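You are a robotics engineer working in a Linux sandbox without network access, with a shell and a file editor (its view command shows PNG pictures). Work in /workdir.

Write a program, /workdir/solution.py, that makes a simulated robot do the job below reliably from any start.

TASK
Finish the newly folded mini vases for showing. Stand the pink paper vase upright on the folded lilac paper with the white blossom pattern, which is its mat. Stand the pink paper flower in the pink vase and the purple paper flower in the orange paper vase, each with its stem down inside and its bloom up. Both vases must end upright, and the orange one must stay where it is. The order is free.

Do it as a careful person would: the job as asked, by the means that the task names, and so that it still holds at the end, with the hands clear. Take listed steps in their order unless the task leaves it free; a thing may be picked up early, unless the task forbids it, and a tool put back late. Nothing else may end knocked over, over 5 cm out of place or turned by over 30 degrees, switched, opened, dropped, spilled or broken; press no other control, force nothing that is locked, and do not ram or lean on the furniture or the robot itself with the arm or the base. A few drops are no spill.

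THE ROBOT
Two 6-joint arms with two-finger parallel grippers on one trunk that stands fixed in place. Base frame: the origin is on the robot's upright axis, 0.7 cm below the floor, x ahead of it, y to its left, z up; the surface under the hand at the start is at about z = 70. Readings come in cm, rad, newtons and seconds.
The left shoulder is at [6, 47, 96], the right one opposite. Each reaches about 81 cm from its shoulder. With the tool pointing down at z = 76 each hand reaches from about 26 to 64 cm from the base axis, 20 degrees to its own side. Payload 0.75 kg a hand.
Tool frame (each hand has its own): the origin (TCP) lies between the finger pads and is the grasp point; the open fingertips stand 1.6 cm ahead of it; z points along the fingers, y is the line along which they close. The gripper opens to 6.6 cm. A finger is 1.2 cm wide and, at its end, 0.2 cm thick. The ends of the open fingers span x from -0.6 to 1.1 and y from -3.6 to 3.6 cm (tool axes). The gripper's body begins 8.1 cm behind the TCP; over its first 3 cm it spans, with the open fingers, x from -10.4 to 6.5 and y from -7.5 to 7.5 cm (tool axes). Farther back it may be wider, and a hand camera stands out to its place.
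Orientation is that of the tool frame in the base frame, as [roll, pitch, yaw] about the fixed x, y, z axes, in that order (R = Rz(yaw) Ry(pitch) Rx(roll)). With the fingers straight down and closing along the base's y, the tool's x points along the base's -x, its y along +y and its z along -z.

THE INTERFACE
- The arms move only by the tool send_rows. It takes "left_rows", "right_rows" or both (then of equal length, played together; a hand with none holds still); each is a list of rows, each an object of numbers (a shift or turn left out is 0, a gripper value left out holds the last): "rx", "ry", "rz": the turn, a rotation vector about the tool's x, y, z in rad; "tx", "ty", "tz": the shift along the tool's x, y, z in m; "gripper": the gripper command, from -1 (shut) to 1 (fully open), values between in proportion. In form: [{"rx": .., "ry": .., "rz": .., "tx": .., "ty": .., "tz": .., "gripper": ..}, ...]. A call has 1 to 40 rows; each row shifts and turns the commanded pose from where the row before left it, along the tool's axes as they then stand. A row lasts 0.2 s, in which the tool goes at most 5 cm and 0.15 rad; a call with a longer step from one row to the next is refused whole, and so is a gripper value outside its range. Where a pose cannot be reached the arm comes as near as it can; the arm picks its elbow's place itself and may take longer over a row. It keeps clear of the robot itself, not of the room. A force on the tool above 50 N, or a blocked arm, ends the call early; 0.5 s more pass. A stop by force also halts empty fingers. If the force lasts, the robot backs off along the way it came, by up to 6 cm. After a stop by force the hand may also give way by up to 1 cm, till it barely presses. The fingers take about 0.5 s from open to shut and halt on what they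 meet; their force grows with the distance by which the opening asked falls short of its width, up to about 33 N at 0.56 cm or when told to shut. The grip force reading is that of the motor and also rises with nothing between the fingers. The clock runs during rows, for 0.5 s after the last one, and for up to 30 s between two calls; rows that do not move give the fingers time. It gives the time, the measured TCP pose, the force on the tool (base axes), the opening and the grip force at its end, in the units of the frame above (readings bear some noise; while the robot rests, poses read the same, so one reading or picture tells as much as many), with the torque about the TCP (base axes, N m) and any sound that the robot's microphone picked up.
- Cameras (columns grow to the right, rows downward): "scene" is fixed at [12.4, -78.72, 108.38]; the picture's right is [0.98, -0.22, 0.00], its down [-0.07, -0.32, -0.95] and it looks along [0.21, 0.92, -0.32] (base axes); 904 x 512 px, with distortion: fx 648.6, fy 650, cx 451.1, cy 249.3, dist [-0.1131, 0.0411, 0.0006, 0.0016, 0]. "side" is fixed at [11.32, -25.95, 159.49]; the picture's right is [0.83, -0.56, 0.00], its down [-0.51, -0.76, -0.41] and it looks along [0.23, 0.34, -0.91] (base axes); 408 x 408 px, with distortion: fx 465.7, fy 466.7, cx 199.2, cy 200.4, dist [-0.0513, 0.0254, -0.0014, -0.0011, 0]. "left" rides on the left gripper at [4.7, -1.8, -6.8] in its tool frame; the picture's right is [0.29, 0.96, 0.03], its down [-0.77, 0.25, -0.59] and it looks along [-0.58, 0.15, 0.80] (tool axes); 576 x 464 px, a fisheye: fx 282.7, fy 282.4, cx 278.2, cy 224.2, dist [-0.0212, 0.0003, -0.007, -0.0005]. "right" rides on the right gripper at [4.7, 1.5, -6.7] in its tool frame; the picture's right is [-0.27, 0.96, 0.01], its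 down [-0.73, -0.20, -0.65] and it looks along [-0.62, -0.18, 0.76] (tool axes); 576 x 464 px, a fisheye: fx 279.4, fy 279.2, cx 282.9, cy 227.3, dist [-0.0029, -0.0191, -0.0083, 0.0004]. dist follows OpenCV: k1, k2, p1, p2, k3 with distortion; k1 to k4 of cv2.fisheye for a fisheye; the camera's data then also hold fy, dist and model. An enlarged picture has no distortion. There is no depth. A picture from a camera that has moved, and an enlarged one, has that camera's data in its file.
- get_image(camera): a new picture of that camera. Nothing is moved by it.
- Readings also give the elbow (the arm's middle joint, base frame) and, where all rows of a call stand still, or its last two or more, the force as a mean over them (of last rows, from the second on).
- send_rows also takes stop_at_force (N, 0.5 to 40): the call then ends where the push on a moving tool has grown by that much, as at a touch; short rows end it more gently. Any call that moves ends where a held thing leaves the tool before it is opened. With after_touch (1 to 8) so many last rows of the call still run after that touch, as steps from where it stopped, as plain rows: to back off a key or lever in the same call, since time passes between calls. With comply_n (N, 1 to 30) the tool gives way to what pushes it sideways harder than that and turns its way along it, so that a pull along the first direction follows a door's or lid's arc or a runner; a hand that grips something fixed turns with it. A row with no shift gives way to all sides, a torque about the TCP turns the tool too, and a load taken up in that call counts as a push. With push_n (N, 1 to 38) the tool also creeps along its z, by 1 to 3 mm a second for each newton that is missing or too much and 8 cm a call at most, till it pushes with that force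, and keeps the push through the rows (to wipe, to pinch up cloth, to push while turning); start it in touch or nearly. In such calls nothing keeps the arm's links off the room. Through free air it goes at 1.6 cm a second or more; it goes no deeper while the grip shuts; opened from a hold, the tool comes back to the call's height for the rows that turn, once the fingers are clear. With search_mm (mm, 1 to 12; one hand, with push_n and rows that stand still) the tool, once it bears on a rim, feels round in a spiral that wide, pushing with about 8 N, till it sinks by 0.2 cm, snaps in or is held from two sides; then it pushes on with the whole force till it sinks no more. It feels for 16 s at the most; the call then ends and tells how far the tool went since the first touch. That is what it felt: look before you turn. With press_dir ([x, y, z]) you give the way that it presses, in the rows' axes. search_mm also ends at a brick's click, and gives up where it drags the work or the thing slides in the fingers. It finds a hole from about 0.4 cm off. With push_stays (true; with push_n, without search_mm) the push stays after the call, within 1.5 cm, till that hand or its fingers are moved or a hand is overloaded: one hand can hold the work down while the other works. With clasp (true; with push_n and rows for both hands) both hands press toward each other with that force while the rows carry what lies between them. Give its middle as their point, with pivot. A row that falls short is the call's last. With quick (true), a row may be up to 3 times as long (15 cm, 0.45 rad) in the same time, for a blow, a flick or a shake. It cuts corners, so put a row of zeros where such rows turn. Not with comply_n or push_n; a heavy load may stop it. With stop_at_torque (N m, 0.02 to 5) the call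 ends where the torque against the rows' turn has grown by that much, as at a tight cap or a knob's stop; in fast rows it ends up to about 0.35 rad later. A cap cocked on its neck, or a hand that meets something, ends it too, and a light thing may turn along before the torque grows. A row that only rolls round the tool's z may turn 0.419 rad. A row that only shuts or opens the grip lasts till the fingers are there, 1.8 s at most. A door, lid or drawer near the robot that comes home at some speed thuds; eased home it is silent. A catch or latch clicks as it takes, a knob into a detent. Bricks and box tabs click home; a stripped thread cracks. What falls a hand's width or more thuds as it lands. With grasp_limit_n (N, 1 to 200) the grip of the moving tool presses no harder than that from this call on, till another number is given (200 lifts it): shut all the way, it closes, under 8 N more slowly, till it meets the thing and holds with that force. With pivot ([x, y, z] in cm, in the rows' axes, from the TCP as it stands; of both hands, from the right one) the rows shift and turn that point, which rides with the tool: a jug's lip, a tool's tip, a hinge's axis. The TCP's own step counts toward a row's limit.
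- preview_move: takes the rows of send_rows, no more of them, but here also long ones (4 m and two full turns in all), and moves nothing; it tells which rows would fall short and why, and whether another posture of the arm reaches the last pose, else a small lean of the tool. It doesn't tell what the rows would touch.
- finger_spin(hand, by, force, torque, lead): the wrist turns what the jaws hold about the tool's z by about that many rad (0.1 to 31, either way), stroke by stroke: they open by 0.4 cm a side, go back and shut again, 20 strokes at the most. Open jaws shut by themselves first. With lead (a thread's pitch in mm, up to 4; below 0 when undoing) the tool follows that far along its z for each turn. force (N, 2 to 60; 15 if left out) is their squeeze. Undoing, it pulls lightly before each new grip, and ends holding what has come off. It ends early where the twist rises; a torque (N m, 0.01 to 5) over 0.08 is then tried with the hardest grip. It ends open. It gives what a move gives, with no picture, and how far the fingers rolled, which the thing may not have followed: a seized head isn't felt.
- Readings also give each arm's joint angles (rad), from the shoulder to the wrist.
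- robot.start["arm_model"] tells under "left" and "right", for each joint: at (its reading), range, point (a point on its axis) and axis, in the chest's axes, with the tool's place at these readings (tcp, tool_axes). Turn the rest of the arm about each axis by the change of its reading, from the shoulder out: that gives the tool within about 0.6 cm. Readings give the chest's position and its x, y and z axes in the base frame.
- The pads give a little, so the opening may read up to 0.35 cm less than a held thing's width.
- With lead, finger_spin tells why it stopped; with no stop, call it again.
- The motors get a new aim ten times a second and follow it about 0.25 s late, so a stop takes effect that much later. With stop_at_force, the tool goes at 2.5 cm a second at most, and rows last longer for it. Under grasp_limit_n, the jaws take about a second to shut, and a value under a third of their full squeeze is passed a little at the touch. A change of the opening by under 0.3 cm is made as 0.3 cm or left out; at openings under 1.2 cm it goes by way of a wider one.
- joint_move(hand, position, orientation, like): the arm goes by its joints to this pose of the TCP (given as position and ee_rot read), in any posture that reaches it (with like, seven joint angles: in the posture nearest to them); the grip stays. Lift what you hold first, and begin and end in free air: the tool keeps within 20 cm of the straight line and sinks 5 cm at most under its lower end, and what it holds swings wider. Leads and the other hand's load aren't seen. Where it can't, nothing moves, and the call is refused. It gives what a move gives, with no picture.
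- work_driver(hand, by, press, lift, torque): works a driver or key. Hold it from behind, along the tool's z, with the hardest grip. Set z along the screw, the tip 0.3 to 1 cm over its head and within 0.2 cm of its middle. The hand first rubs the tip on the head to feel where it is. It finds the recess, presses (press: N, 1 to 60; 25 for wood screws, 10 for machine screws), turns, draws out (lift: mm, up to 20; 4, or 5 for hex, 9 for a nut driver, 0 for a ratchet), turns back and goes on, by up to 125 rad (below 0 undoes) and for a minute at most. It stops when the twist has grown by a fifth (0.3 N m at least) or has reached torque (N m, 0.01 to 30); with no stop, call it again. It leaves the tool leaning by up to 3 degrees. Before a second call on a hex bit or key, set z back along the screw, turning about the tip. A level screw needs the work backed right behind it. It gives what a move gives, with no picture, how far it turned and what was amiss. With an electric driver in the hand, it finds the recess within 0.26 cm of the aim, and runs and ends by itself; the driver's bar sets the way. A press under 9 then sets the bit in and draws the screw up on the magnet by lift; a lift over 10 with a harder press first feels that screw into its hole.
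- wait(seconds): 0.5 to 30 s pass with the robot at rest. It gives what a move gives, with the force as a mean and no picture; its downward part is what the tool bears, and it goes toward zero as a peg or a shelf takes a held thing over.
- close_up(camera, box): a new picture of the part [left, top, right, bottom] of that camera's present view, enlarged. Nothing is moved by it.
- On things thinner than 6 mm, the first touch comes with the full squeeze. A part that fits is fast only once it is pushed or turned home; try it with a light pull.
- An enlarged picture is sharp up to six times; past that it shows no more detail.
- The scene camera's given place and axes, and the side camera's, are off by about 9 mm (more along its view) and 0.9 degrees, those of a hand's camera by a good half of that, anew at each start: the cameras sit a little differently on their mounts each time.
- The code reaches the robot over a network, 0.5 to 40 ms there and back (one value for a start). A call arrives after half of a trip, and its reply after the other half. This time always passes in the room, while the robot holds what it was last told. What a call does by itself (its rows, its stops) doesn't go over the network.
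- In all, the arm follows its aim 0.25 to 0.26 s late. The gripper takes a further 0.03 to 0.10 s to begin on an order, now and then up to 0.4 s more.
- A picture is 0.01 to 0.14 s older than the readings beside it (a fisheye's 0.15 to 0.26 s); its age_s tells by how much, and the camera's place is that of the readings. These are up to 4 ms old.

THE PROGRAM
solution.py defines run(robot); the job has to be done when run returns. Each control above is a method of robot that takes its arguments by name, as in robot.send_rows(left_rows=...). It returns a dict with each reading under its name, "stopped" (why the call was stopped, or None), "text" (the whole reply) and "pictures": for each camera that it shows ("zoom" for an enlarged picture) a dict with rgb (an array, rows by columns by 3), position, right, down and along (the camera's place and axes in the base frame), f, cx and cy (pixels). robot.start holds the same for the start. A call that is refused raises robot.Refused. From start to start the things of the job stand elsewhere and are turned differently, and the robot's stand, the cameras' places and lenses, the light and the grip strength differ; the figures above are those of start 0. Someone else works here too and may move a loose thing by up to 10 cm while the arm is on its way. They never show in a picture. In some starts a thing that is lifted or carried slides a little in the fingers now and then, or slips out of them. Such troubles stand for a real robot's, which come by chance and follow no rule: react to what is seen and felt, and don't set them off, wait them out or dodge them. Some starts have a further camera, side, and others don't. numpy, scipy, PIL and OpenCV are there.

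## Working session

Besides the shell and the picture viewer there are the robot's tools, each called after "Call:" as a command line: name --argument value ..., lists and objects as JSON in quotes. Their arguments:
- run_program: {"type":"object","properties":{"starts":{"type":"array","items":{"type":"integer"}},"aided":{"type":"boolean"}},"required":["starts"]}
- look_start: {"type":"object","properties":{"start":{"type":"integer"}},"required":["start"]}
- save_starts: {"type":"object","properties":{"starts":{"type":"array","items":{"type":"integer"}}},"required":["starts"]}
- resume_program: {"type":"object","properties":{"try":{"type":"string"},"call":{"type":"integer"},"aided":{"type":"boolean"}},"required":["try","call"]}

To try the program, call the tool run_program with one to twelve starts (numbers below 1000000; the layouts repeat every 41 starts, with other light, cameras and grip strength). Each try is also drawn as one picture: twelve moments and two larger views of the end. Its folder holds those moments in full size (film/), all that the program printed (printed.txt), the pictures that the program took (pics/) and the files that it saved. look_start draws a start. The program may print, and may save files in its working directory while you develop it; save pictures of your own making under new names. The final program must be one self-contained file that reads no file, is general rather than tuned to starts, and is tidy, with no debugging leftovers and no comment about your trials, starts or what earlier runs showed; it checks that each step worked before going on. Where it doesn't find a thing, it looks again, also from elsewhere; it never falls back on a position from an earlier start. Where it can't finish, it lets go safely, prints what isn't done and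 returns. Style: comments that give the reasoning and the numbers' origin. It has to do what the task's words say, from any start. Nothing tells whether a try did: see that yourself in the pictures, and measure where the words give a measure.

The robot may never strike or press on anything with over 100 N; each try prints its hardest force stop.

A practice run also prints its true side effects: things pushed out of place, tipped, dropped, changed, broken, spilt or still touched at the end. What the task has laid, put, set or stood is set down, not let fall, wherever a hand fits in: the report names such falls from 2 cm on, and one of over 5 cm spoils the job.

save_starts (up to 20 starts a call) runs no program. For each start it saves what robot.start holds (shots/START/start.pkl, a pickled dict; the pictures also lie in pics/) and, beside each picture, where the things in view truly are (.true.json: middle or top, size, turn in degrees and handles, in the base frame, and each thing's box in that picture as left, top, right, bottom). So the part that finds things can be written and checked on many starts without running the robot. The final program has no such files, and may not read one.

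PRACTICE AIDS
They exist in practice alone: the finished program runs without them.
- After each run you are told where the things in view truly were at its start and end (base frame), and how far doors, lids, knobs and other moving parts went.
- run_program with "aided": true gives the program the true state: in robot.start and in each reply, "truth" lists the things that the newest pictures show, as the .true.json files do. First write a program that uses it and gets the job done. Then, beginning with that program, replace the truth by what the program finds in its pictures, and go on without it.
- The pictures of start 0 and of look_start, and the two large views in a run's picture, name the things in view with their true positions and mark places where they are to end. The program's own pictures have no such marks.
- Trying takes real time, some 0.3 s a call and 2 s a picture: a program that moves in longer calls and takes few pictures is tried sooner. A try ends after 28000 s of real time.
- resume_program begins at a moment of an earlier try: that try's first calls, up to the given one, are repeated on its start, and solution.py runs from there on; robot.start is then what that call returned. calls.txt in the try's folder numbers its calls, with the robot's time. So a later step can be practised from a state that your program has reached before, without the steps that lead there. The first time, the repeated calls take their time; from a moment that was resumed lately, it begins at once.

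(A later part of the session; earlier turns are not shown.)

```bash
cd /workdir && ls && wc -l src/*.py
```

```text
__pycache__
dev
pics
runs
shots
solution.py
src
src_036
src_039
src_040
src_043
src_bloomgrip
src_leafgrip
start0
  168 src/1_geometry.py
  208 src/2_vision.py
  155 src/3_estimate.py
  208 src/4_arm.py
  316 src/5_scene.py
  302 src/6_plan.py
  233 src/7_job.py
 1590 total
```

```bash
cd /workdir && cat src/5_scene.py
```

```text
# ---------------------------------------------------------------------------------------------
# Finding the things
# ---------------------------------------------------------------------------------------------

STEM_DOWN = turn(Y, -np.pi / 2)


class Thing:
    """Something to be moved, with the place where it was last seen."""

    def __init__(self, colour, vase=None):
        self.colour, self.vase = colour, vase       # a flower belongs in a vase
        self.name = f"the {colour} {type(self).__name__.lower()}"
        self.place = None
        self.found = False      # whether the latest look or search showed it
        self.planted = False    # whether it was last seen standing in its vase

    @property
    def holder(self):
        return self.place and self.place.holder

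    def pose(self):
        return self.place.pose()

    def upright(self):
        return self.pose()[2, 2] > 0.96


class Vase(Thing):
    shape = VASE
    area = 18       # cm2 of its colour in a picture
    widths = np.array([3.2, 4.3])       # the least and the most that it measures between the fingers
    symmetries = turn(Z, circle(4))
    # The ways it can rest: as it should, and knocked over onto a face or an edge.
    attitudes = (turn(Z, circle(16)[:4]),
                 np.concatenate([turn(Z, circle(16)) @ turn(Y, 1.65) @ turn(Z, roll)
                                 for roll in (0, np.pi / 4)]))
    balls = np.array([(0, 0, 1.6, 2.5), (0, 0, 3.6, 2.4)])      # centres and radii that fill it


class Flower(Thing):
    shape = FLOWER
    area = 6
    widths = np.array([1.2, 1.66])
    symmetries = turn(Z, [0.0])
    attitudes = (turn(Z, circle(30)), turn(Z, circle(30)) @ turn(X, np.pi))     # face up, face down
    balls = np.array([(-4.4, 0, 0.5, 0.7), (-3.2, -0.1, 0.5, 0.7), (-1.9, 0, 0.5, 0.9),
                      (-0.4, 0.2, 0.5, 1.1), (1.0, 0, 0.5, 0.7), (3.1, 0, 0.5, 2.0)])


Mat = namedtuple("Mat", "pose length")      # x runs along it; a square folded in half
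MAT_HEIGHT = 0.2        # the upper sheet bulges a little


class Scene:
    """What the cameras show of the table."""

    def __init__(self, robot, estimate, arms):
        self.estimate, self.arms = estimate, arms
        riders = {arm.name: arm for arm in arms}
        self.cameras = [Camera(robot, name, estimate, riders.get(name))
                        for name in robot.start["pictures"]]
        orange, pink = Vase("orange"), Vase("pink")
        self.things = [orange, pink, Flower("pink", pink), Flower("purple", orange)]
        self.mat = None
        self.mat_found = False
        self.clutter = np.zeros((0, 3))
        self.footholds = []     # x and y of places where something has rested

    def survey(self):
        pictures = self.overview()
        for thing in self.things:
            self.locate(thing, pictures)
        self.mat_found = self.find_mat(pictures)
        self.map_clutter(pictures)
        resting = [thing.pose() for thing in self.things if thing.found]
        for pose in resting + [self.mat.pose] * self.mat_found if self.mat else resting:
            if all(length(pose[:2, 3] - known) > 5 for known in self.footholds):
                self.footholds.append(pose[:2, 3])

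    def middle(self):
        """The middle of the work: of the things seen, or else where the fixed cameras look."""
        spots = [origin(thing.pose()) for thing in self.things if thing.place]
        return np.mean(spots or [self.on_table(camera, Z) for camera in self.cameras
                                 if not camera.arm], 0)

    def on_table(self, camera, ray, height=0.0):
        """Where a ray of a camera comes down to this height over the table."""
        pose = camera.pose()
        ray = pose[:3, :3] @ ray
        return origin(pose) + ray * (self.estimate.table + height - pose[2, 3]) / min(ray[2], -0.01)

    def points(self, thing, own=None):
        own = thing.shape.points if own is None else np.asarray(own)
        return carried(thing.pose(), own * self.estimate.scale)

    def height(self, thing):
        """Of a thing's lowest point over the table."""
        return self.points(thing)[:, 2].min() - self.estimate.table

    def inside_mat(self, points):
        """How far points lie inside the mat's edge; negative outside."""
        own = np.abs(carried(inverse(self.mat.pose), points)[..., :2])
        return (self.mat.length / np.array([2, 4]) - own).min(-1)

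    def camera_of(self, arm):
        return next(camera for camera in self.cameras if camera.arm is arm)

    def overview(self):
        return {camera: camera.picture() for camera in self.cameras}

    # Vases and flowers

    def fit(self, camera, picture, shape, colour, likely, unlikely=()):
        """The best fit near two stacks of guesses. An outline looks the same when the thing is
        mirrored in depth, so an unlikely guess has to fit clearly better to win."""
        fitter = OutlineFitter(picture, shape, colour, self.estimate.scale)
        first, second = (fitter.best([inverse(camera.pose()) @ guess for guess in guesses], 2.5)
                         for guesses in (likely, unlikely))
        return second if second and (not first or second.seen > first.seen + 0.1) else first

    def measure(self, thing, shape, likely, unlikely=()):
        """Fit a shape near the guesses with every camera, and note the place. False if in vain."""
        guesses = np.array([*likely, *unlikely])
        points = carried(guesses, shape.points * self.estimate.scale).reshape(-1, 3)
        fits = {}
        for camera in self.cameras:
            picture = camera.close_up(points, 3.0 if len(guesses) == 1 else 1.5)
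            fit = picture and self.fit(camera, picture, shape, thing.colour, likely, unlikely)
            # The less of it shows, the better that part has to match.
            if fit and fit.seen > max(0.2, 0.95 - fit.match):
                fits[camera] = fit
        return self.note(thing, fits)

    def look(self, thing):
        """Measure a thing anew near its last place."""
        swung = ()
        if thing.holder:        # it may have swung about the line between the fingertips
            tips = thing.holder.tool() @ shift(FINGERTIP)
            swung = tips @ turn(Y, np.linspace(-0.9, 0.9, 12)) @ inverse(tips) @ thing.pose()
        return self.measure(thing, thing.shape, [thing.pose()], swung)

    def look_in_vase(self, flower):
        """Measure a flower that has settled against its vase's rim, leaning and turned any way."""
        if not (flower.vase.place and flower.vase.upright()):
            return False
        bloom = FLOWER.coloured_middle * self.estimate.scale
        leans = turn([(0, 0, 0), Y, -Y, Z, -Z, 2 * Z, -2 * Z], 0.27)[:, None] @ turn(X, circle(12))
        return self.measure(flower, FLOWER_TOP, (
            flower.vase.pose() @ shift((bloom[0] - STEM_END * self.estimate.scale) * Z)
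            @ STEM_DOWN @ leans.reshape(-1, 4, 4) @ shift(-bloom)))

    def locate(self, thing, pictures=None):
        """Find a thing that no hand holds: where it was, in its vase, or anywhere else."""
        if thing.place and not thing.planted and self.look(thing):
            return True
        thing.planted = bool(thing.place and thing.vase and self.look_in_vase(thing))
        return thing.planted or self.search(thing, pictures or self.overview())

    def search(self, thing, pictures):
        """Look for a thing wherever a picture shows a patch of its colour. False if in vain."""
        fits = {}
        for camera, whole in pictures.items():
            for spot in self.patches(thing, camera, whole)[:3]:
                fit = self.examine(thing, camera, spot)
                # More must show than in a look, as other things have the same colours.
                if fit and fit.seen > 0.55 and fit.match > 0.65:
                    fits[camera] = fit
                    break
        return self.note(thing, fits)

    def patches(self, thing, camera, picture):
        """Spots within reach that show the thing's colour, the likeliest size first."""
        mask = cv2.morphologyEx(picture.mask(thing.colour), cv2.MORPH_CLOSE, np.ones((3, 3)))
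        _, _, stats, centres = cv2.connectedComponentsWithStats((mask > 0.5).astype(np.uint8))
        ranked = []
        for pixels, centre in zip(stats[1:, cv2.CC_STAT_AREA], centres[1:]):
            spot = self.on_table(camera, picture.ray(centre), thing.shape.coloured_middle[2])
            area = pixels * (length(spot - origin(camera.pose())) / picture.focal[0]) ** 2
            oddness = abs(np.log(area / thing.area / self.estimate.scale ** 2))
            if oddness < 1.7 and min(length(spot - arm.shoulder) for arm in self.arms) < 110:
                ranked.append((oddness + length(spot - self.middle()) / 50, spot))
        return [spot for _, spot in sorted(ranked, key=lambda pair: pair[0])]

    def examine(self, thing, camera, spot):
        """The best fit of a thing, in any attitude, to a close-up of one spot."""
        picture = camera.close_up(spot[None], 1.1 * np.ptp(thing.shape.points, axis=0).max())
        if not picture:
            return None
        # Until things have been seen, the table's height and so their distance is vague.
        known = any(other.place for other in self.things)
        factors = np.array([0.93, 1.07] if known else [0.75, 0.87, 1, 1.15, 1.33])
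        eye = origin(camera.pose())
        spots = shift(eye + (spot - eye) * factors[:, None])[:, None]
        back = shift(-thing.shape.coloured_middle * self.estimate.scale)
        return self.fit(camera, picture, thing.shape, thing.colour,
                        *((spots @ ways @ back).reshape(-1, 4, 4) for ways in thing.attitudes))

    def note(self, thing, fits):
        """Give a thing a new place from the fits of one moment."""
        def agreeing(pose):
            for camera, fit in fits.items():
                twins = fit.pose @ thing.symmetries
                angles = length(difference(camera.pose() @ twins, pose)[:, 3:])
                if angles.min() < 0.5:
                    yield camera, fit._replace(pose=twins[angles.argmin()])

        thing.found = False
        if fits:
            pose = max((camera.pose() @ fit.pose for camera, fit in
                        sorted(fits.items(), key=lambda pair: -pair[1].seen)),
                       key=lambda pose: sum(fit.seen ** 2 for _, fit in agreeing(pose)))
            place = self.new_place(thing, pose)
            if self.estimate.add([Sighting(camera, place, fit, self.estimate.scale)
                                  for camera, fit in agreeing(pose)]):
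                thing.place, thing.found = place, True
        return thing.found

    def new_place(self, thing, pose):
        if thing.holder:        # it can slide and swing along the fingers' faces, hardly across
            return Place(self.estimate, thing.pose(), [0.6, 0.25, 0.6, 0.2, 0.4, 0.2], thing.holder)
        if pose[2, 2] < 0.96:
            return Place(self.estimate, pose, [3, 3, 3, 0.5, 0.5, 0.5])
        # What rests the right way up stands level on the table, or nearly level on the mat.
        on_mat = self.mat and self.inside_mat(carried(pose, thing.shape.points)).max() > 0
        height, play = (MAT_HEIGHT, 0.15) if on_mat else (0.0, 0.04)
        level = (shift((*pose[:2, 3], self.estimate.table + height))
                 @ turn(Z, np.arctan2(pose[1, 0], pose[0, 0])))
        return Place(self.estimate, level, [30, 30, play, play / 4, play / 4, 1])

    def sight_fingers(self, arm):
        """Tie a hand's camera to its fingers, which show against the bright table."""
        camera = self.camera_of(arm)
        shape = finger_shape(arm.gap)
        picture = camera.close_up(carried(arm.tool(), shape.points), 1.0)
        guess = inverse(camera.pose()) @ arm.tool()
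        fit = picture and OutlineFitter(picture, shape, None, 1.0).best(
            shift(np.outer([-1, 0, 1], Z)) @ guess, 0.8)
        if fit and fit.seen > 0.5:
            place = Place(self.estimate, arm.tool(), [0.01] * 3 + [0.002] * 3, arm)
            self.estimate.add([Sighting(camera, place, fit)])

    # The mat and whatever else is on the table

    def grid(self, middle, half, step, height):
        offsets = np.arange(-half, half + step / 2, step)
        x, y = np.meshgrid(middle[0] + offsets, middle[1] + offsets)
        return np.dstack([x, y, np.full_like(x, self.estimate.table + height)])

    def lilac_map(self, pictures, grid):
        """How lilac the table is at each grid point (0 to 1), and whether any camera sees it."""
        total, weight = np.zeros((2, *grid.shape[:2]), np.float32)
        for camera, picture in pictures.items():
            pixels, inside = camera.pixels(grid)
            red, green, blue = cv2.split(picture.rgb)
            # Lilac has more red and blue than green; red paper that shines has more red only.
            tinge = np.minimum(red + blue - 2 * green, 4 * (blue - green)) / (red + blue + 0.01)
            tinge = sampled(tinge, pixels)
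            pale = ((picture.value > 0.4) & (picture.saturation < 0.27)
                    & (picture.mask("pink") < 0.2)).astype(np.float32)
            plain = inside & (sampled(cv2.erode(pale, np.ones((5, 5))), pixels) > 0.5)
            if plain.any():
                # The print fades from a tinge of 0.15 to 0.05 over the table's own.
                total += plain * ramp(tinge - np.percentile(tinge[plain], 40), 0, 0.07)
                weight += plain
        return total / np.maximum(weight, 1), weight > 0

    def find_mat(self, pictures):
        """Look for the mat where it last lay, and else round the most lilac patch."""
        if self.mat and self.outline_mat(pictures, origin(self.mat.pose)):
            return True
        grid = self.grid(self.middle(), 50, 0.5, MAT_HEIGHT)
        lilac, _ = self.lilac_map(pictures, grid)
        standing_out = cv2.blur(lilac, (11, 11)) - cv2.blur(lilac, (51, 51))
        return self.outline_mat(pictures, grid.reshape(-1, 3)[standing_out.argmax()])

    def outline_mat(self, pictures, spot):
        """Find the 2:1 rectangle that best outlines what is lilac near a spot."""
        grid = self.grid(spot, 18, 0.25, MAT_HEIGHT)
        lilac, seen = self.lilac_map(pictures, grid)
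        votes = (seen * (lilac - 0.35)).astype(np.float32)
        offsets = self.grid((0, 0), 12, 0.25, 0)
        best = 0
        for side, angle in itertools.product(np.arange(12, 20.5, 0.7), circle(120)[:60]):
            own = np.abs(offsets @ turn(Z, angle)[:3, :2])
            area = ramp((side / np.array([2, 4]) - own).min(-1), -0.125, 0.125)
            scores = cv2.filter2D(votes, -1, area.astype(np.float32), borderType=cv2.BORDER_CONSTANT)
            # Over a third of it must be seen lilac.
            if scores.max() > max(best, 0.22 * area.sum()):
                best = scores.max()
                self.mat = Mat(shift(grid.reshape(-1, 3)[scores.argmax()]) @ turn(Z, angle), side)
        return bool(best)

    def map_clutter(self, pictures):
        """Points over the table that every camera shows in one colour: something stands there."""
        grid = np.concatenate([self.grid(self.middle(), 45, 1.0, height) for height in range(2, 15)])
        witnesses, free, hues = 0, False, 0
        for camera, picture in pictures.items():
            pixels, inside = camera.pixels(grid)
            coloured = (picture.saturation > 0.38) & (picture.value > 0.08)
            hue = np.dstack([np.cos(np.radians(picture.hue)), np.sin(np.radians(picture.hue))])
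            # Blurring keeps thin things from being lost between cameras that are a little off.
            hue = sampled(cv2.blur(hue * coloured[..., None], (5, 5)), pixels)
            shows = inside & (length(hue) > 0.05)
            free = free | inside & ~shows & (sampled(picture.value, pixels) > 0.4)
            witnesses = witnesses + shows
            hues = hues + unit(hue + 1e-9) * shows[..., None]
        points = grid[~free & (witnesses > 1) & (length(hues) > 0.93 * witnesses)]
        for thing in self.things:
            if thing.place and len(points):
                points = points[cKDTree(self.points(thing)).query(points)[0] > 2.5]
        # Pale things, such as the swabs in a vase, may stand out of whatever is tall.
        tall = points[points[:, 2] > self.estimate.table + 3.5]
        self.clutter = np.concatenate([points, tall + 3.5 * Z])
```

```bash
cd /workdir && cat src/7_job.py
```

```text
# ---------------------------------------------------------------------------------------------
# The job
# ---------------------------------------------------------------------------------------------

TRIES = 7       # rounds for each of the three steps
VANTAGES = (24, 33, 42)     # distances of the lookouts from the shoulders


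def persist(action, *arguments):
    """Repeat a harmless short move that a stop has cut off."""
    for _ in range(3):
        with contextlib.suppress(Setback):
            return action(*arguments)


class Job:
    def __init__(self, robot):
        self.estimate = Estimate()
        self.arms = [Arm(robot, name, self.estimate) for name in ("left", "right")]
        self.arms[0].other, self.arms[1].other = self.arms[::-1]
        self.scene = Scene(robot, self.estimate, self.arms)
        # The pink vase comes first, while it is still empty and steady.
        self.steps = self.scene.things[1:]
        self.moves = {thing: [] for thing in self.steps}

    def work(self):
        """Look at the whole table and do the next thing that is due, till nothing is."""
        tries, doubts = dict.fromkeys(self.steps, 0), 0
        while True:
            self.stand_back(VANTAGES[doubts % len(VANTAGES)])
            self.scene.survey()
            thing = next((t for t in self.steps if not self.done(t) and tries[t] < TRIES), None)
            if not thing:
                return
            tries[thing] += 1
            place_found = thing.vase.found if thing.vase else self.scene.mat_found
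            if thing.planted or not (thing.found and place_found):
                print(f"Looking again for {thing.name} and its place.")
                doubts += 1
                continue
            try:
                self.advance(thing)
                doubts = 0
            except Setback as setback:
                print(f"Setback: {setback}.")

    def done(self, thing):
        scene, scale = self.scene, self.estimate.scale
        if not thing.found:
            return False
        if not thing.vase:      # its foot, 1.65 to each side, is to be on the mat
            return scene.mat and thing.upright() and scene.inside_mat(origin(thing.pose()))[0] > 1.65 * scale
        if not (thing.planted and thing.vase.found and thing.vase.upright()):
            return False
        # At rest, only a stem in the vase holds the bloom up there, leaning by 35 degrees at most.
        bloom = carried(inverse(thing.vase.pose()), scene.points(thing, FLOWER.coloured_middle))[0] / scale
        return length(bloom[:2]) < 3.7 and VASE_HEIGHT + 1 < bloom[2] < VASE_HEIGHT + 4.5

    def report(self):
        undone = [f"{thing.name} is not seen standing "
                  + (f"in {thing.vase.name}" if thing.vase else "on its mat")
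                  for thing in self.steps if not self.done(thing)]
        print("Not done: " + "; ".join(undone) + "." if undone else "Both vases are ready for showing.")

    def advance(self, thing):
        """Move a thing to its place, or at least to a handier one."""
        scene = self.scene
        if thing.vase and not thing.vase.upright():
            raise Setback(f"{thing.vase.name} is not upright")
        target = InVase(scene, thing.vase) if thing.vase else OnMat(scene)
        move = best_move(scene, thing, target, self.moves[thing])
        self.moves[thing].append(move)
        resting = thing.pose()
        self.take(move.arm, thing, move.grip)
        # What cannot be brought there is put aside; what cannot be put aside is simply lowered.
        for attempt in range(5):
            target = move.target if attempt < 3 else OnTable(*free_spots(scene, thing, resting))
            try:
                self.bring(thing, target)
                thing.planted = bool(target.vase)
                break
            except Setback as setback:
                print(f"Setback: {setback}.")
            if not thing.holder:
                break
        else:
            self.lower(thing)
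        self.release(move.arm, thing)

    def travel(self, arm, goal):
        arm.follow(Planner(self.scene, arm).route(goal), BRISK)

    def stand_back(self, reach):
        """Bring both hands to their lookouts; one may have to wait for the other to make room."""
        for arm in 2 * self.arms:
            goal = lookout(self.scene, arm, reach)
            if length(origin(goal) - origin(arm.tool())) > 6:
                with contextlib.suppress(Setback):
                    self.travel(arm, goal)
                    arm.open_to(FULL_GAP)       # the hand's camera looks through between the fingers

    def take(self, arm, thing, grip):
        scene, gap = self.scene, opening(thing, self.estimate.scale)
        arm.open_to(FULL_GAP)
        self.travel(arm, backed_off(thing.pose() @ grip))
        scene.sight_fingers(arm)
        clear, higher = arm.tool(), 0.0
        try:
            for _ in range(3):
                arm.open_to(gap)
                for distance in (2.5, 0.0, 0.0):        # the last look is with the fingers in place
                    before = thing.pose()
                    if not scene.locate(thing) and distance or apart(thing.pose(), before) > 2:
                        raise Setback(f"{thing.name} is no longer where it was")
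                    arm.settle(shift(higher * Z) @ backed_off(thing.pose() @ grip, distance))
                felt = arm.pinch(*thing.widths * self.estimate.scale)
                lying = thing.place
                if felt:
                    thing.place = Place(self.estimate, thing.pose(), [1] * 6, arm)
                else:
                    arm.open_to(gap)
                persist(arm.glide, shift(2.5 * Z) @ arm.tool())
                if felt and self.check_hold(thing) or thing.holder:
                    return
                thing.place = lying
                # Fingers that felt something yet lift nothing have dragged on the table;
                # those that felt nothing have passed over the leaf.
                higher += 0.15 if felt else -0.1
            raise Setback(f"{thing.name} does not come up with the hand")
        except Setback:
            persist(arm.glide, clear)
            raise

    def check_hold(self, thing):
        """Measure how a thing sits in the hand. False if it isn't seen there; it has lost its
        holder then, unless it is still felt."""
        scene, arm = self.scene, thing.holder
        if scene.look(thing):
            gaps = (length(scene.points(thing, thing.balls[:, :3]) - carried(arm.tool(), FINGERTIP))
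                    - thing.balls[:, 3] * self.estimate.scale)
            if gaps.min() < 0.7 and (scene.height(thing) > 0.6 or arm.squeeze > TOUCHING):
                return True
        if thing.found or arm.squeeze < TOUCHING:
            thing.place = Place(self.estimate, thing.pose(), [1] * 6)
        return False

    def bring(self, thing, target):
        """Carry a held thing over the target and lower it, ready to be let go."""
        arm = thing.holder
        grip = inverse(thing.pose()) @ arm.tool()
        poses, costs = goal_costs(Planner(self.scene, arm, [target.vase]), thing, target, grip)
        if costs.min() >= 100:
            raise Setback(f"{thing.name} cannot be brought there as it sits in the hand")
        goal = poses[costs.argmin()]
        above = target.above(goal, grip)
        path = Planner(self.scene, arm).route(above, thing)
        try:
            arm.follow(path, LADEN)
            (self.insert if target.vase else self.set_down)(thing, target, goal)
        except Setback:
            if thing.holder and self.check_hold(thing) or thing.holder:
                persist(arm.glide, shift(max(above[2, 3] - arm.tool()[2, 3], 0) * Z) @ arm.tool())
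            raise

    def take_aim(self, thing, target, goal):
        """Measure a held thing and its target anew. Returns the goal and the grip as they now are."""
        arm = thing.holder
        # To set a thing down it is enough to feel it; for the vase's mouth it has to be seen.
        if not self.check_hold(thing) and (target.vase or not thing.holder):
            raise Setback(f"{thing.name} is not seen in the {arm.name} hand")
        in_view = target.look()
        grip = inverse(thing.pose()) @ arm.tool()
        poses, _ = target.poses(grip)
        if not in_view or apart(poses, goal).min() > 3:
            raise Setback(f"the place for {thing.name} is no longer where it was")
        return poses[apart(poses, goal).argmin()], grip

    def set_down(self, thing, target, goal):
        goal, grip = self.take_aim(thing, target, goal)
        # A correction may dip by 6 mm. So it is lined up first, and goes straight down in one move.
        thing.holder.settle(target.raised(goal, 1.2) @ grip)
        thing.holder.glide(goal @ grip, SLOW)

    def insert(self, flower, target, goal):
        """Lower the stem to just over the rim, half way in and home, with a look before each."""
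        stage = 0
        for _ in range(8):
            goal, grip = self.take_aim(flower, target, goal)
            rises = target.depth(grip) + 1.0, target.depth(grip) / 2, 0.0
            # Down to the rim nothing is in the way; from there on it must be within 2.5 mm of its line.
            off = difference(target.raised(goal, rises[stage - 1]), flower.pose())
            if stage == 0 or length(off * (1, 1, 0, 4, 4, 0)) < 0.25:
                stage += 1
            flower.holder.settle(target.raised(goal, rises[stage - 1]) @ grip)
            if stage == len(rises):
                return
        raise Setback(f"{flower.name} does not come into line with its vase")

    def lower(self, thing):
        """Lower a held thing straight down, as far as nothing is in the way."""
        scene, arm = self.scene, thing.holder
        drops = np.linspace(0, scene.height(thing) - 0.2, 30)[:, None] * Z
        centres = scene.points(thing, thing.balls[:, :3]) - drops[:, None]
        planner = Planner(scene, arm)
        costs = (planner.crowding(centres, thing.balls[:, 3] * self.estimate.scale)
                 + planner.strain(arm.solve(shift(-drops) @ arm.tool()), arm.gap))
        free = np.logical_and.accumulate(costs < 100).sum()
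        if free:
            persist(arm.glide, shift(-drops[free - 1]) @ arm.tool())

    def let_go(self):
        for thing in self.steps:
            if thing.holder:
                self.lower(thing)
                self.release(thing.holder, thing)

    def release(self, arm, thing):
        thing.place = Place(self.estimate, thing.pose(), [1] * 6)
        # A bloom may come to lean on a finger. Opening wide would then drag it and the vase along.
        arm.open_to(arm.gap + LOOSE if thing.planted else opening(thing, self.estimate.scale))
        for goal in (withdrawn(arm.tool()), backed_off(arm.tool())):
            if arm.line(goal) is not None:
                return persist(arm.glide, goal)


def run(robot):
    job = Job(robot)
    try:
        job.work()
    except (robot.Refused, np.linalg.LinAlgError) as trouble:
        print(f"Cannot go on: {trouble}")
        job.let_go()
    job.report()
```

```bash
cd /workdir && cat src/6_plan.py
```

```text
# ---------------------------------------------------------------------------------------------
# Choosing grips, goals and routes
# ---------------------------------------------------------------------------------------------

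STANDOFF = 7.0      # a hand stops this far from a thing to look: past its top, with 3 cm to spare
# The beam that bears the arms, and 1 cm round it: the robot shuns it by its own, inexact readings.
BEAM = np.array([(-25, -63, 76), (18, 63, 84.5)])

Move = namedtuple("Move", "cost arm grip target")       # grip: the tool in the thing's frame


def backed_off(tool, distance=STANDOFF):
    """The tool drawn back half way between its own axis and straight up."""
    return shift(distance * unit(Z - tool[..., :3, 2])) @ tool


def withdrawn(tool):
    """The tool drawn back along its own axis, which frees the fingers from a thing's sides."""
    return tool @ shift(-STANDOFF * Z)


def shortfall(value, enough):
    """The cost of having less than enough: 0 if there is enough, 1 if there is nothing."""
    return np.maximum(1 - value / enough, 0) ** 2


class Planner:
    """Costs of hand poses for one arm, given where everything else now stands."""

    def __init__(self, scene, arm, ignored=()):
        self.scene, self.arm = scene, arm
        scale = scene.estimate.scale
        centres, radii = arm.other.balls(arm.other.joints, arm.other.gap)
        # The other arm may not be calibrated yet, and a fixed camera has a stand.
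        self.balls = [*zip(centres[::2], radii[::2] + 3)]
        self.balls += [(origin(camera.pose()), 10) for camera in scene.cameras if not camera.arm]
        for thing in scene.things:
            # A thing that is out of sight is taken to be where it last rested.
            there = thing.found or thing.place and thing.upright()
            if there and not thing.holder and thing not in ignored:
                self.balls += zip(scene.points(thing, thing.balls[:, :3]), thing.balls[:, 3] * scale)
        self.clutter = cKDTree(scene.clutter)

    def crowding(self, centres, radii):
        """The cost of balls being near known things, the beam or clutter."""
        gaps = length(centres - centres.clip(*BEAM))
        for centre, radius in self.balls:
            gaps = np.minimum(gaps, length(centres - centre) - radius)
        gap = (gaps - radii).min(-1)
        # The clutter is mapped on the large side, so it is shunned but not forbidden.
        loose_gap = (self.clutter.query(centres, distance_upper_bound=8)[0] - radii).min(-1)
        return 6 * shortfall(gap, 2.5) + 100 * (gap < 0) + 3 * shortfall(loose_gap, 2.5)

    def strain(self, joints, gap):
        """The cost of postures; 100 or more where the arm can't or mustn't take them."""
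        leeway = self.arm.leeway(joints)
        cost = 2 * shortfall(leeway.clip(0), 0.4) + 1000.0 * (leeway < 0)
        able = leeway >= 0
        if able.any():
            centres, radii = self.arm.balls(joints[able], gap)
            # The fingertips' four balls are left out: they are meant to come down to the table.
            height = (centres[..., 2] - radii)[:, 4:].min(-1) - self.scene.estimate.table
            cost[able] += self.crowding(centres, radii) + 6 * shortfall(height, 2.5) + 100 * (height < 0.3)
        return cost

    def cost(self, tools, gap, above=None):
        """The cost of taking a thing at these tool poses or, from above, of setting it down."""
        stops = [backed_off(tools)] if above is None else [above, withdrawn(tools)]
        joints = self.arm.solve(np.array([tools, *stops]))
        flips = np.abs(joints - joints[0]).max((0, -1)) > 1.0
        # A margin for the corrections that the next look will bring.
        tight = self.arm.leeway(joints).min(0) < 0.08
        return self.strain(joints, gap).max(0) + 100 * flips + 8 * tight

    def route(self, goal, load=None):
        """The cheapest of several ways to a pose: straight or joint by joint, low or high."""
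        arm, scale = self.arm, self.scene.estimate.scale
        start, end = arm.tool(), arm.solve(goal)
        times = np.linspace(0, 1, 41)[1:, None]
        arch = np.sin(np.pi / 2 * np.minimum(ramp(times, 0, 0.25), ramp(times, 1, 0.75)))
        shares = (1 - np.cos(np.pi * ramp(times, 0.05, 0.95))) / 2
        straight = nudged(start, difference(goal, start) * shares)
        paths, costs, present = [], [], self.strain(arm.joints[None], arm.gap)
        for lift in (0, 3, 6, 10, 15, 22):
            swung = arm.joints + (end - arm.joints) * shares
            swung[:, 1:2] -= arch * lift / 50       # the shoulder lifts the hand at some 50 cm
            paths += [arm.solve(shift(arch * lift * Z) @ straight), swung]
        for path in paths:
            tools = arm.tool(path)
            cost = self.strain(path, arm.gap)
            if load:
                centres = carried(tools @ inverse(start) @ load.pose(), load.balls[:, :3] * scale)
                radii = load.balls[:, 3] * scale
                height = (centres[..., 2] - radii).min(-1) - self.scene.estimate.table
                # Clear of the table, but no higher than need be, in case it slips.
                cost += self.crowding(centres, radii + 0.5) + 6 * shortfall(height, 1.5) + height / 20
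            # An arm that is too near to something or to its limits may leave, in the way's first third.
            leaving = np.logical_and.accumulate(cost[:13] >= 100)
            cost[:13] -= leaving * np.minimum(cost[:13], present + 200) // 100 * 100
            steps = np.abs(np.diff([arm.joints, *path], axis=0)).max(1)
            way = length(np.diff(origin(tools), axis=0)).sum()
            costs.append(cost.max() + cost.mean() + way / 100 + steps.sum() / 5 + 1000 * (steps.max() > 0.4))
        if min(costs) >= 100:
            raise Setback(f"no clear way for the {arm.name} arm")
        return paths[np.argmin(costs)]


def opening(thing, scale):
    """How far the fingers open to take a thing: 1 cm to spare on each side, if they can."""
    return min(thing.widths[1] * scale + 2.0, FULL_GAP)


def bloom_room(holds, scale):
    """How near the fingers come to a flower's bloom while they close in these grips."""
    faces = ConvexHull(FLOWER.coloured * scale).equations
    gaps = np.linspace(Flower.widths[1] * scale, opening(Flower, scale), 5)
    ends, roots = np.array([finger_shape(gap).points for gap in gaps]).reshape(-1, 2, 4, 3).swapaxes(0, 1)
    edges = carried(holds, np.linspace(ends, roots, 16).reshape(-1, 3))
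    return (edges @ faces[:, :3].T + faces[:, 3]).max(-1).min(-1)


def grips(thing, scale):
    """Tool poses in the thing's frame that take it as it now lies, and what each one costs."""
    down = turn(Y, np.pi) @ shift(-FINGERTIP)
    if isinstance(thing, Vase):
        # Across two faces or two edges. The fingers' ends can snag the thin wall, so the hand
        # leans and reaches past the middle. From straight above it only takes the stiffer edges.
        rounds, leans = np.meshgrid(range(8), np.radians([-65, -52, -40, -27, 0, 27, 40, 52, 65]))
        reach = 2.7 if thing.upright() else 1.5     # under a fallen vase, the table is nearer
        beyond = np.where(leans == 0, 0.5, reach)[..., None] * scale
        poses = (shift(3.2 * scale * Z) @ turn(Z, rounds * np.pi / 4) @ turn(Y, leans)
                 @ shift(-beyond * Z) @ down)
        costs = 2 * (np.abs(leans) - 0.7) ** 2 + np.where(rounds % 2, 0, 0.3 + 100 * (leans == 0))
    else:
        # The bare stem is too thin to be pinched unharmed, and the domed bloom squeezes out. So the
        # fingers close across the stem and the leaf's tip, square to the stem's bend there. A skew
        # grip is less sure, and is only for where the hand has no room otherwise.
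        leans, sides, skews = np.meshgrid(np.radians([-40, -25, 0, 12, 20, 28, 35, 42]),
                                          circle(2), [0, -0.3, 0.3])
        spot = shift(scale * np.array([0.05, 0.29, 0])) @ turn(Z, 0.14)
        if thing.pose()[2, 2] < 0:
            spot = spot @ shift(BLOOM_DEPTH * scale * Z) @ turn(X, np.pi)
        # The fingers' lower corner stays 3 mm over the table, with the leaf's tip right above it:
        # met by a finger's edge instead of its face, the leaf would wedge the flower out.
        offsets = np.stack([-0.62 * leans, 0 * leans, 0.3 + TIP_WIDTH / 2 * np.abs(np.sin(leans))], -1)
        poses = spot @ shift(offsets) @ turn(Z, skews) @ turn(Y, leans) @ turn(Z, sides) @ down
        # With its camera on the stem's side, the hand later sees the stem go into the vase.
        costs = 4 * (leans - 0.49).clip(-0.5) ** 2 + 0.6 * (sides > 0) + 5 * (skews != 0)
        # A finger that comes down on the bloom crushes it.
        room = bloom_room(poses, scale)
        costs += 10 * shortfall(room, 0.5) + 100 * (room < 0.2)
    poses, costs = poses.reshape(-1, 4, 4), costs.ravel()
    usable = (costs < 100) & (np.abs((thing.pose() @ poses)[:, 2, 1]) < 0.4)    # closing sideways
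    return poses[usable], costs[usable]


class Target:
    """Offers poses for a thing, with their costs; "look" measures the target anew."""

    vase = None

    def look(self):
        return True

    def raised(self, pose, rise):
        return shift(rise * Z) @ pose

    def above(self, pose, grip):
        """Where the tool stops for a look before it brings the thing down to this pose."""
        return self.raised(pose, 2.5) @ grip


class OnMat(Target):
    def __init__(self, scene):
        self.scene = scene

    def poses(self, grip):
        """In the mat's middle if that can be; 4 mm high, as paper that is pressed on slides off."""
        along, angles = (grid.ravel() for grid in np.meshgrid([0, -0.2, 0.2], circle(24)))
        spots = np.outer(along * self.scene.mat.length, X) + 0.4 * Z
        return self.scene.mat.pose @ shift(spots) @ turn(Z, angles), 10 * np.abs(along)

    def look(self):
        return self.scene.find_mat(self.scene.overview())


class InVase(Target):
    def __init__(self, scene, vase):
        self.scene, self.vase = scene, vase

    def at_rim(self, grip):
        """The flower's x at the rim, once the fingertips are 3 mm from it or the end from the floor."""
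        corners = carried(grip, FINGERTIP + np.outer([-0.5, 0.5], TIP_WIDTH * X))
        return min(*corners[:, 0], (STEM_END + VASE_HEIGHT - 0.2) * self.scene.estimate.scale) - 0.3

    def poses(self, grip):
        """Stem and leaf have most room square to the mouth's sides. A flower that tips onto an
        opening finger drags the vase over, so it leans 10 degrees away from the hand, and stands
        2.5 mm towards it to have room to tip clear."""
        scale, side = self.scene.estimate.scale, -np.sign(grip[2, 2])
        centre = np.array([self.at_rim(grip), 0.25 * scale, (STEM_DEPTH / 2 - 0.25 * side) * scale])
        leaning = STEM_DOWN @ turn(Y, np.radians(10) * side) @ shift(-centre)
        mouth = self.vase.pose() @ shift(VASE_HEIGHT * scale * Z)
        return mouth @ turn(Z, circle(24)) @ leaning, 0.6 * np.sin(2 * circle(24)) ** 2

    def raised(self, pose, rise):
        return pose @ shift(rise * X)

    def depth(self, grip):
        return self.at_rim(grip) - STEM_END * self.scene.estimate.scale

    def above(self, pose, grip):
        return self.raised(pose, self.depth(grip) + 3.5) @ grip

    def look(self):
        return self.scene.locate(self.vase) and self.vase.upright()


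class OnTable(Target):
    def __init__(self, spots, costs):
        self.spots, self.costs = spots, costs

    def poses(self, grip):
        return self.spots, self.costs


def free_spots(scene, thing, resting):
    """Poses to set a thing down in for a while, as it rested before, and their costs. They lie
    between places where things have stood, so they are surely on the table."""
    between = [a + (b - a) * share for a, b in itertools.product(scene.footholds, repeat=2)
               for share in np.linspace(0, 1, 7)]
    spots = np.unique(np.round(np.array(between) / 4) * 4, axis=0)
    poses = (shift(np.column_stack([spots, np.full(len(spots), 0.2)]))[:, None]
             @ turn(Z, circle(12)) @ shift(-origin(resting) * (X + Y)) @ resting).reshape(-1, 4, 4)
    scale = scene.estimate.scale
    centres, radii = carried(poses, thing.balls[:, :3] * scale), thing.balls[:, 3] * scale + 1
    costs = Planner(scene, thing.holder or scene.arms[0], [thing]).crowding(centres, radii)
    if scene.mat:
        costs += 5 * (scene.inside_mat(centres) + radii > 0).any(-1)
    free = costs <= max(costs.min(), 99)
    return poses[free], costs[free]


def goal_costs(planner, thing, target, grip):
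    scale = planner.scene.estimate.scale
    poses, costs = target.poses(grip)
    costs = costs + planner.crowding(carried(poses, thing.balls[:, :3] * scale), thing.balls[:, 3] * scale)
    return poses, costs + planner.cost(poses @ grip, opening(thing, scale), target.above(poses, grip))


def best_move(scene, thing, target, earlier):
    """The cheapest move to the target or, if two moves cost much less, the first of these.

    Each earlier move of this thing makes its grip dearer, and each detour a further one, so that
    the job doesn't go round in circles.
    """
    detour_cost = 3.0 * (1 + sum(isinstance(move.target, OnTable) for move in earlier))
    gap = opening(thing, scene.estimate.scale)
    holds, hold_costs = grips(thing, scene.estimate.scale)
    planners = [Planner(scene, arm, [thing]) for arm in scene.arms]
    taking = np.array([planner.cost(thing.pose() @ holds, gap) for planner in planners]) + hold_costs
    for move in earlier:
        taking[scene.arms.index(move.arm)] += 2.5 * shortfall(length(difference(holds, move.grip)), 0.6)
    putting = np.array([[goal_costs(Planner(scene, arm, [thing, target.vase]), thing, target, grip)[1].min()
                         for grip in holds] for arm in scene.arms])
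    choices = [(target, taking + putting)]
    if (taking + putting).min() > taking.min() + detour_cost:
        spots, spot_costs = free_spots(scene, thing, thing.pose())
        there = np.array([[planner.cost(spots @ grip, gap) for grip in holds] for planner in planners])
        onward = spot_costs + (there + (hold_costs + putting)[..., None]).min((0, 1))
        choices.append((OnTable(spots, onward), taking + (there + onward).min(-1) + detour_cost))
    moves = [Move(cost, scene.arms[arm], holds[hold], goal)
             for goal, costs in choices for (arm, hold), cost in np.ndenumerate(costs) if cost < 100]
    for move in sorted(moves, key=lambda move: move.cost):
        with contextlib.suppress(Setback):
            Planner(scene, move.arm).route(backed_off(thing.pose() @ move.grip))
            return move
    raise Setback(f"no hand can take {thing.name} to its place")


def lookout(scene, arm, reach):
    """A pose at this distance from the shoulder from which the hand's camera faces the work,
    clear of it and of the fixed cameras' lines of sight."""
    middle = scene.middle()
    aside = np.linspace(-1.2, 1.2, 13)
    bearings = np.arctan2(*(middle - arm.shoulder)[1::-1]) + aside
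    spots = arm.shoulder + reach * turn(Z, bearings)[:, :3, 0] + 8 * Z
    # The camera is toed in, to look through between the fingers.
    along = scene.camera_of(arm).mount[:3, 2]
    headings = np.arctan2(*(middle - spots).T[1::-1]) - np.arctan2(along[1], -along[0])
    tools = shift(spots) @ turn(Z, headings) @ turn(Y, np.pi - 0.3)
    joints = arm.solve(tools)
    centres, radii = arm.balls(joints, FULL_GAP)
    ends = [middle] + [origin(thing.pose()) for thing in scene.things if thing.place]
    sights = np.concatenate([np.linspace(origin(camera.pose()), end, 40) for end in ends
                             for camera in scene.cameras if not camera.arm])
    view = (cKDTree(sights).query(centres)[0] - radii).min(-1)
    costs = (Planner(scene, arm).strain(joints, FULL_GAP) + 3 * shortfall(view, 10)
             + 8 * shortfall(length((spots - middle)[:, :2]), 40) + 0.5 * aside ** 2)
    return tools[costs.argmin()]
```

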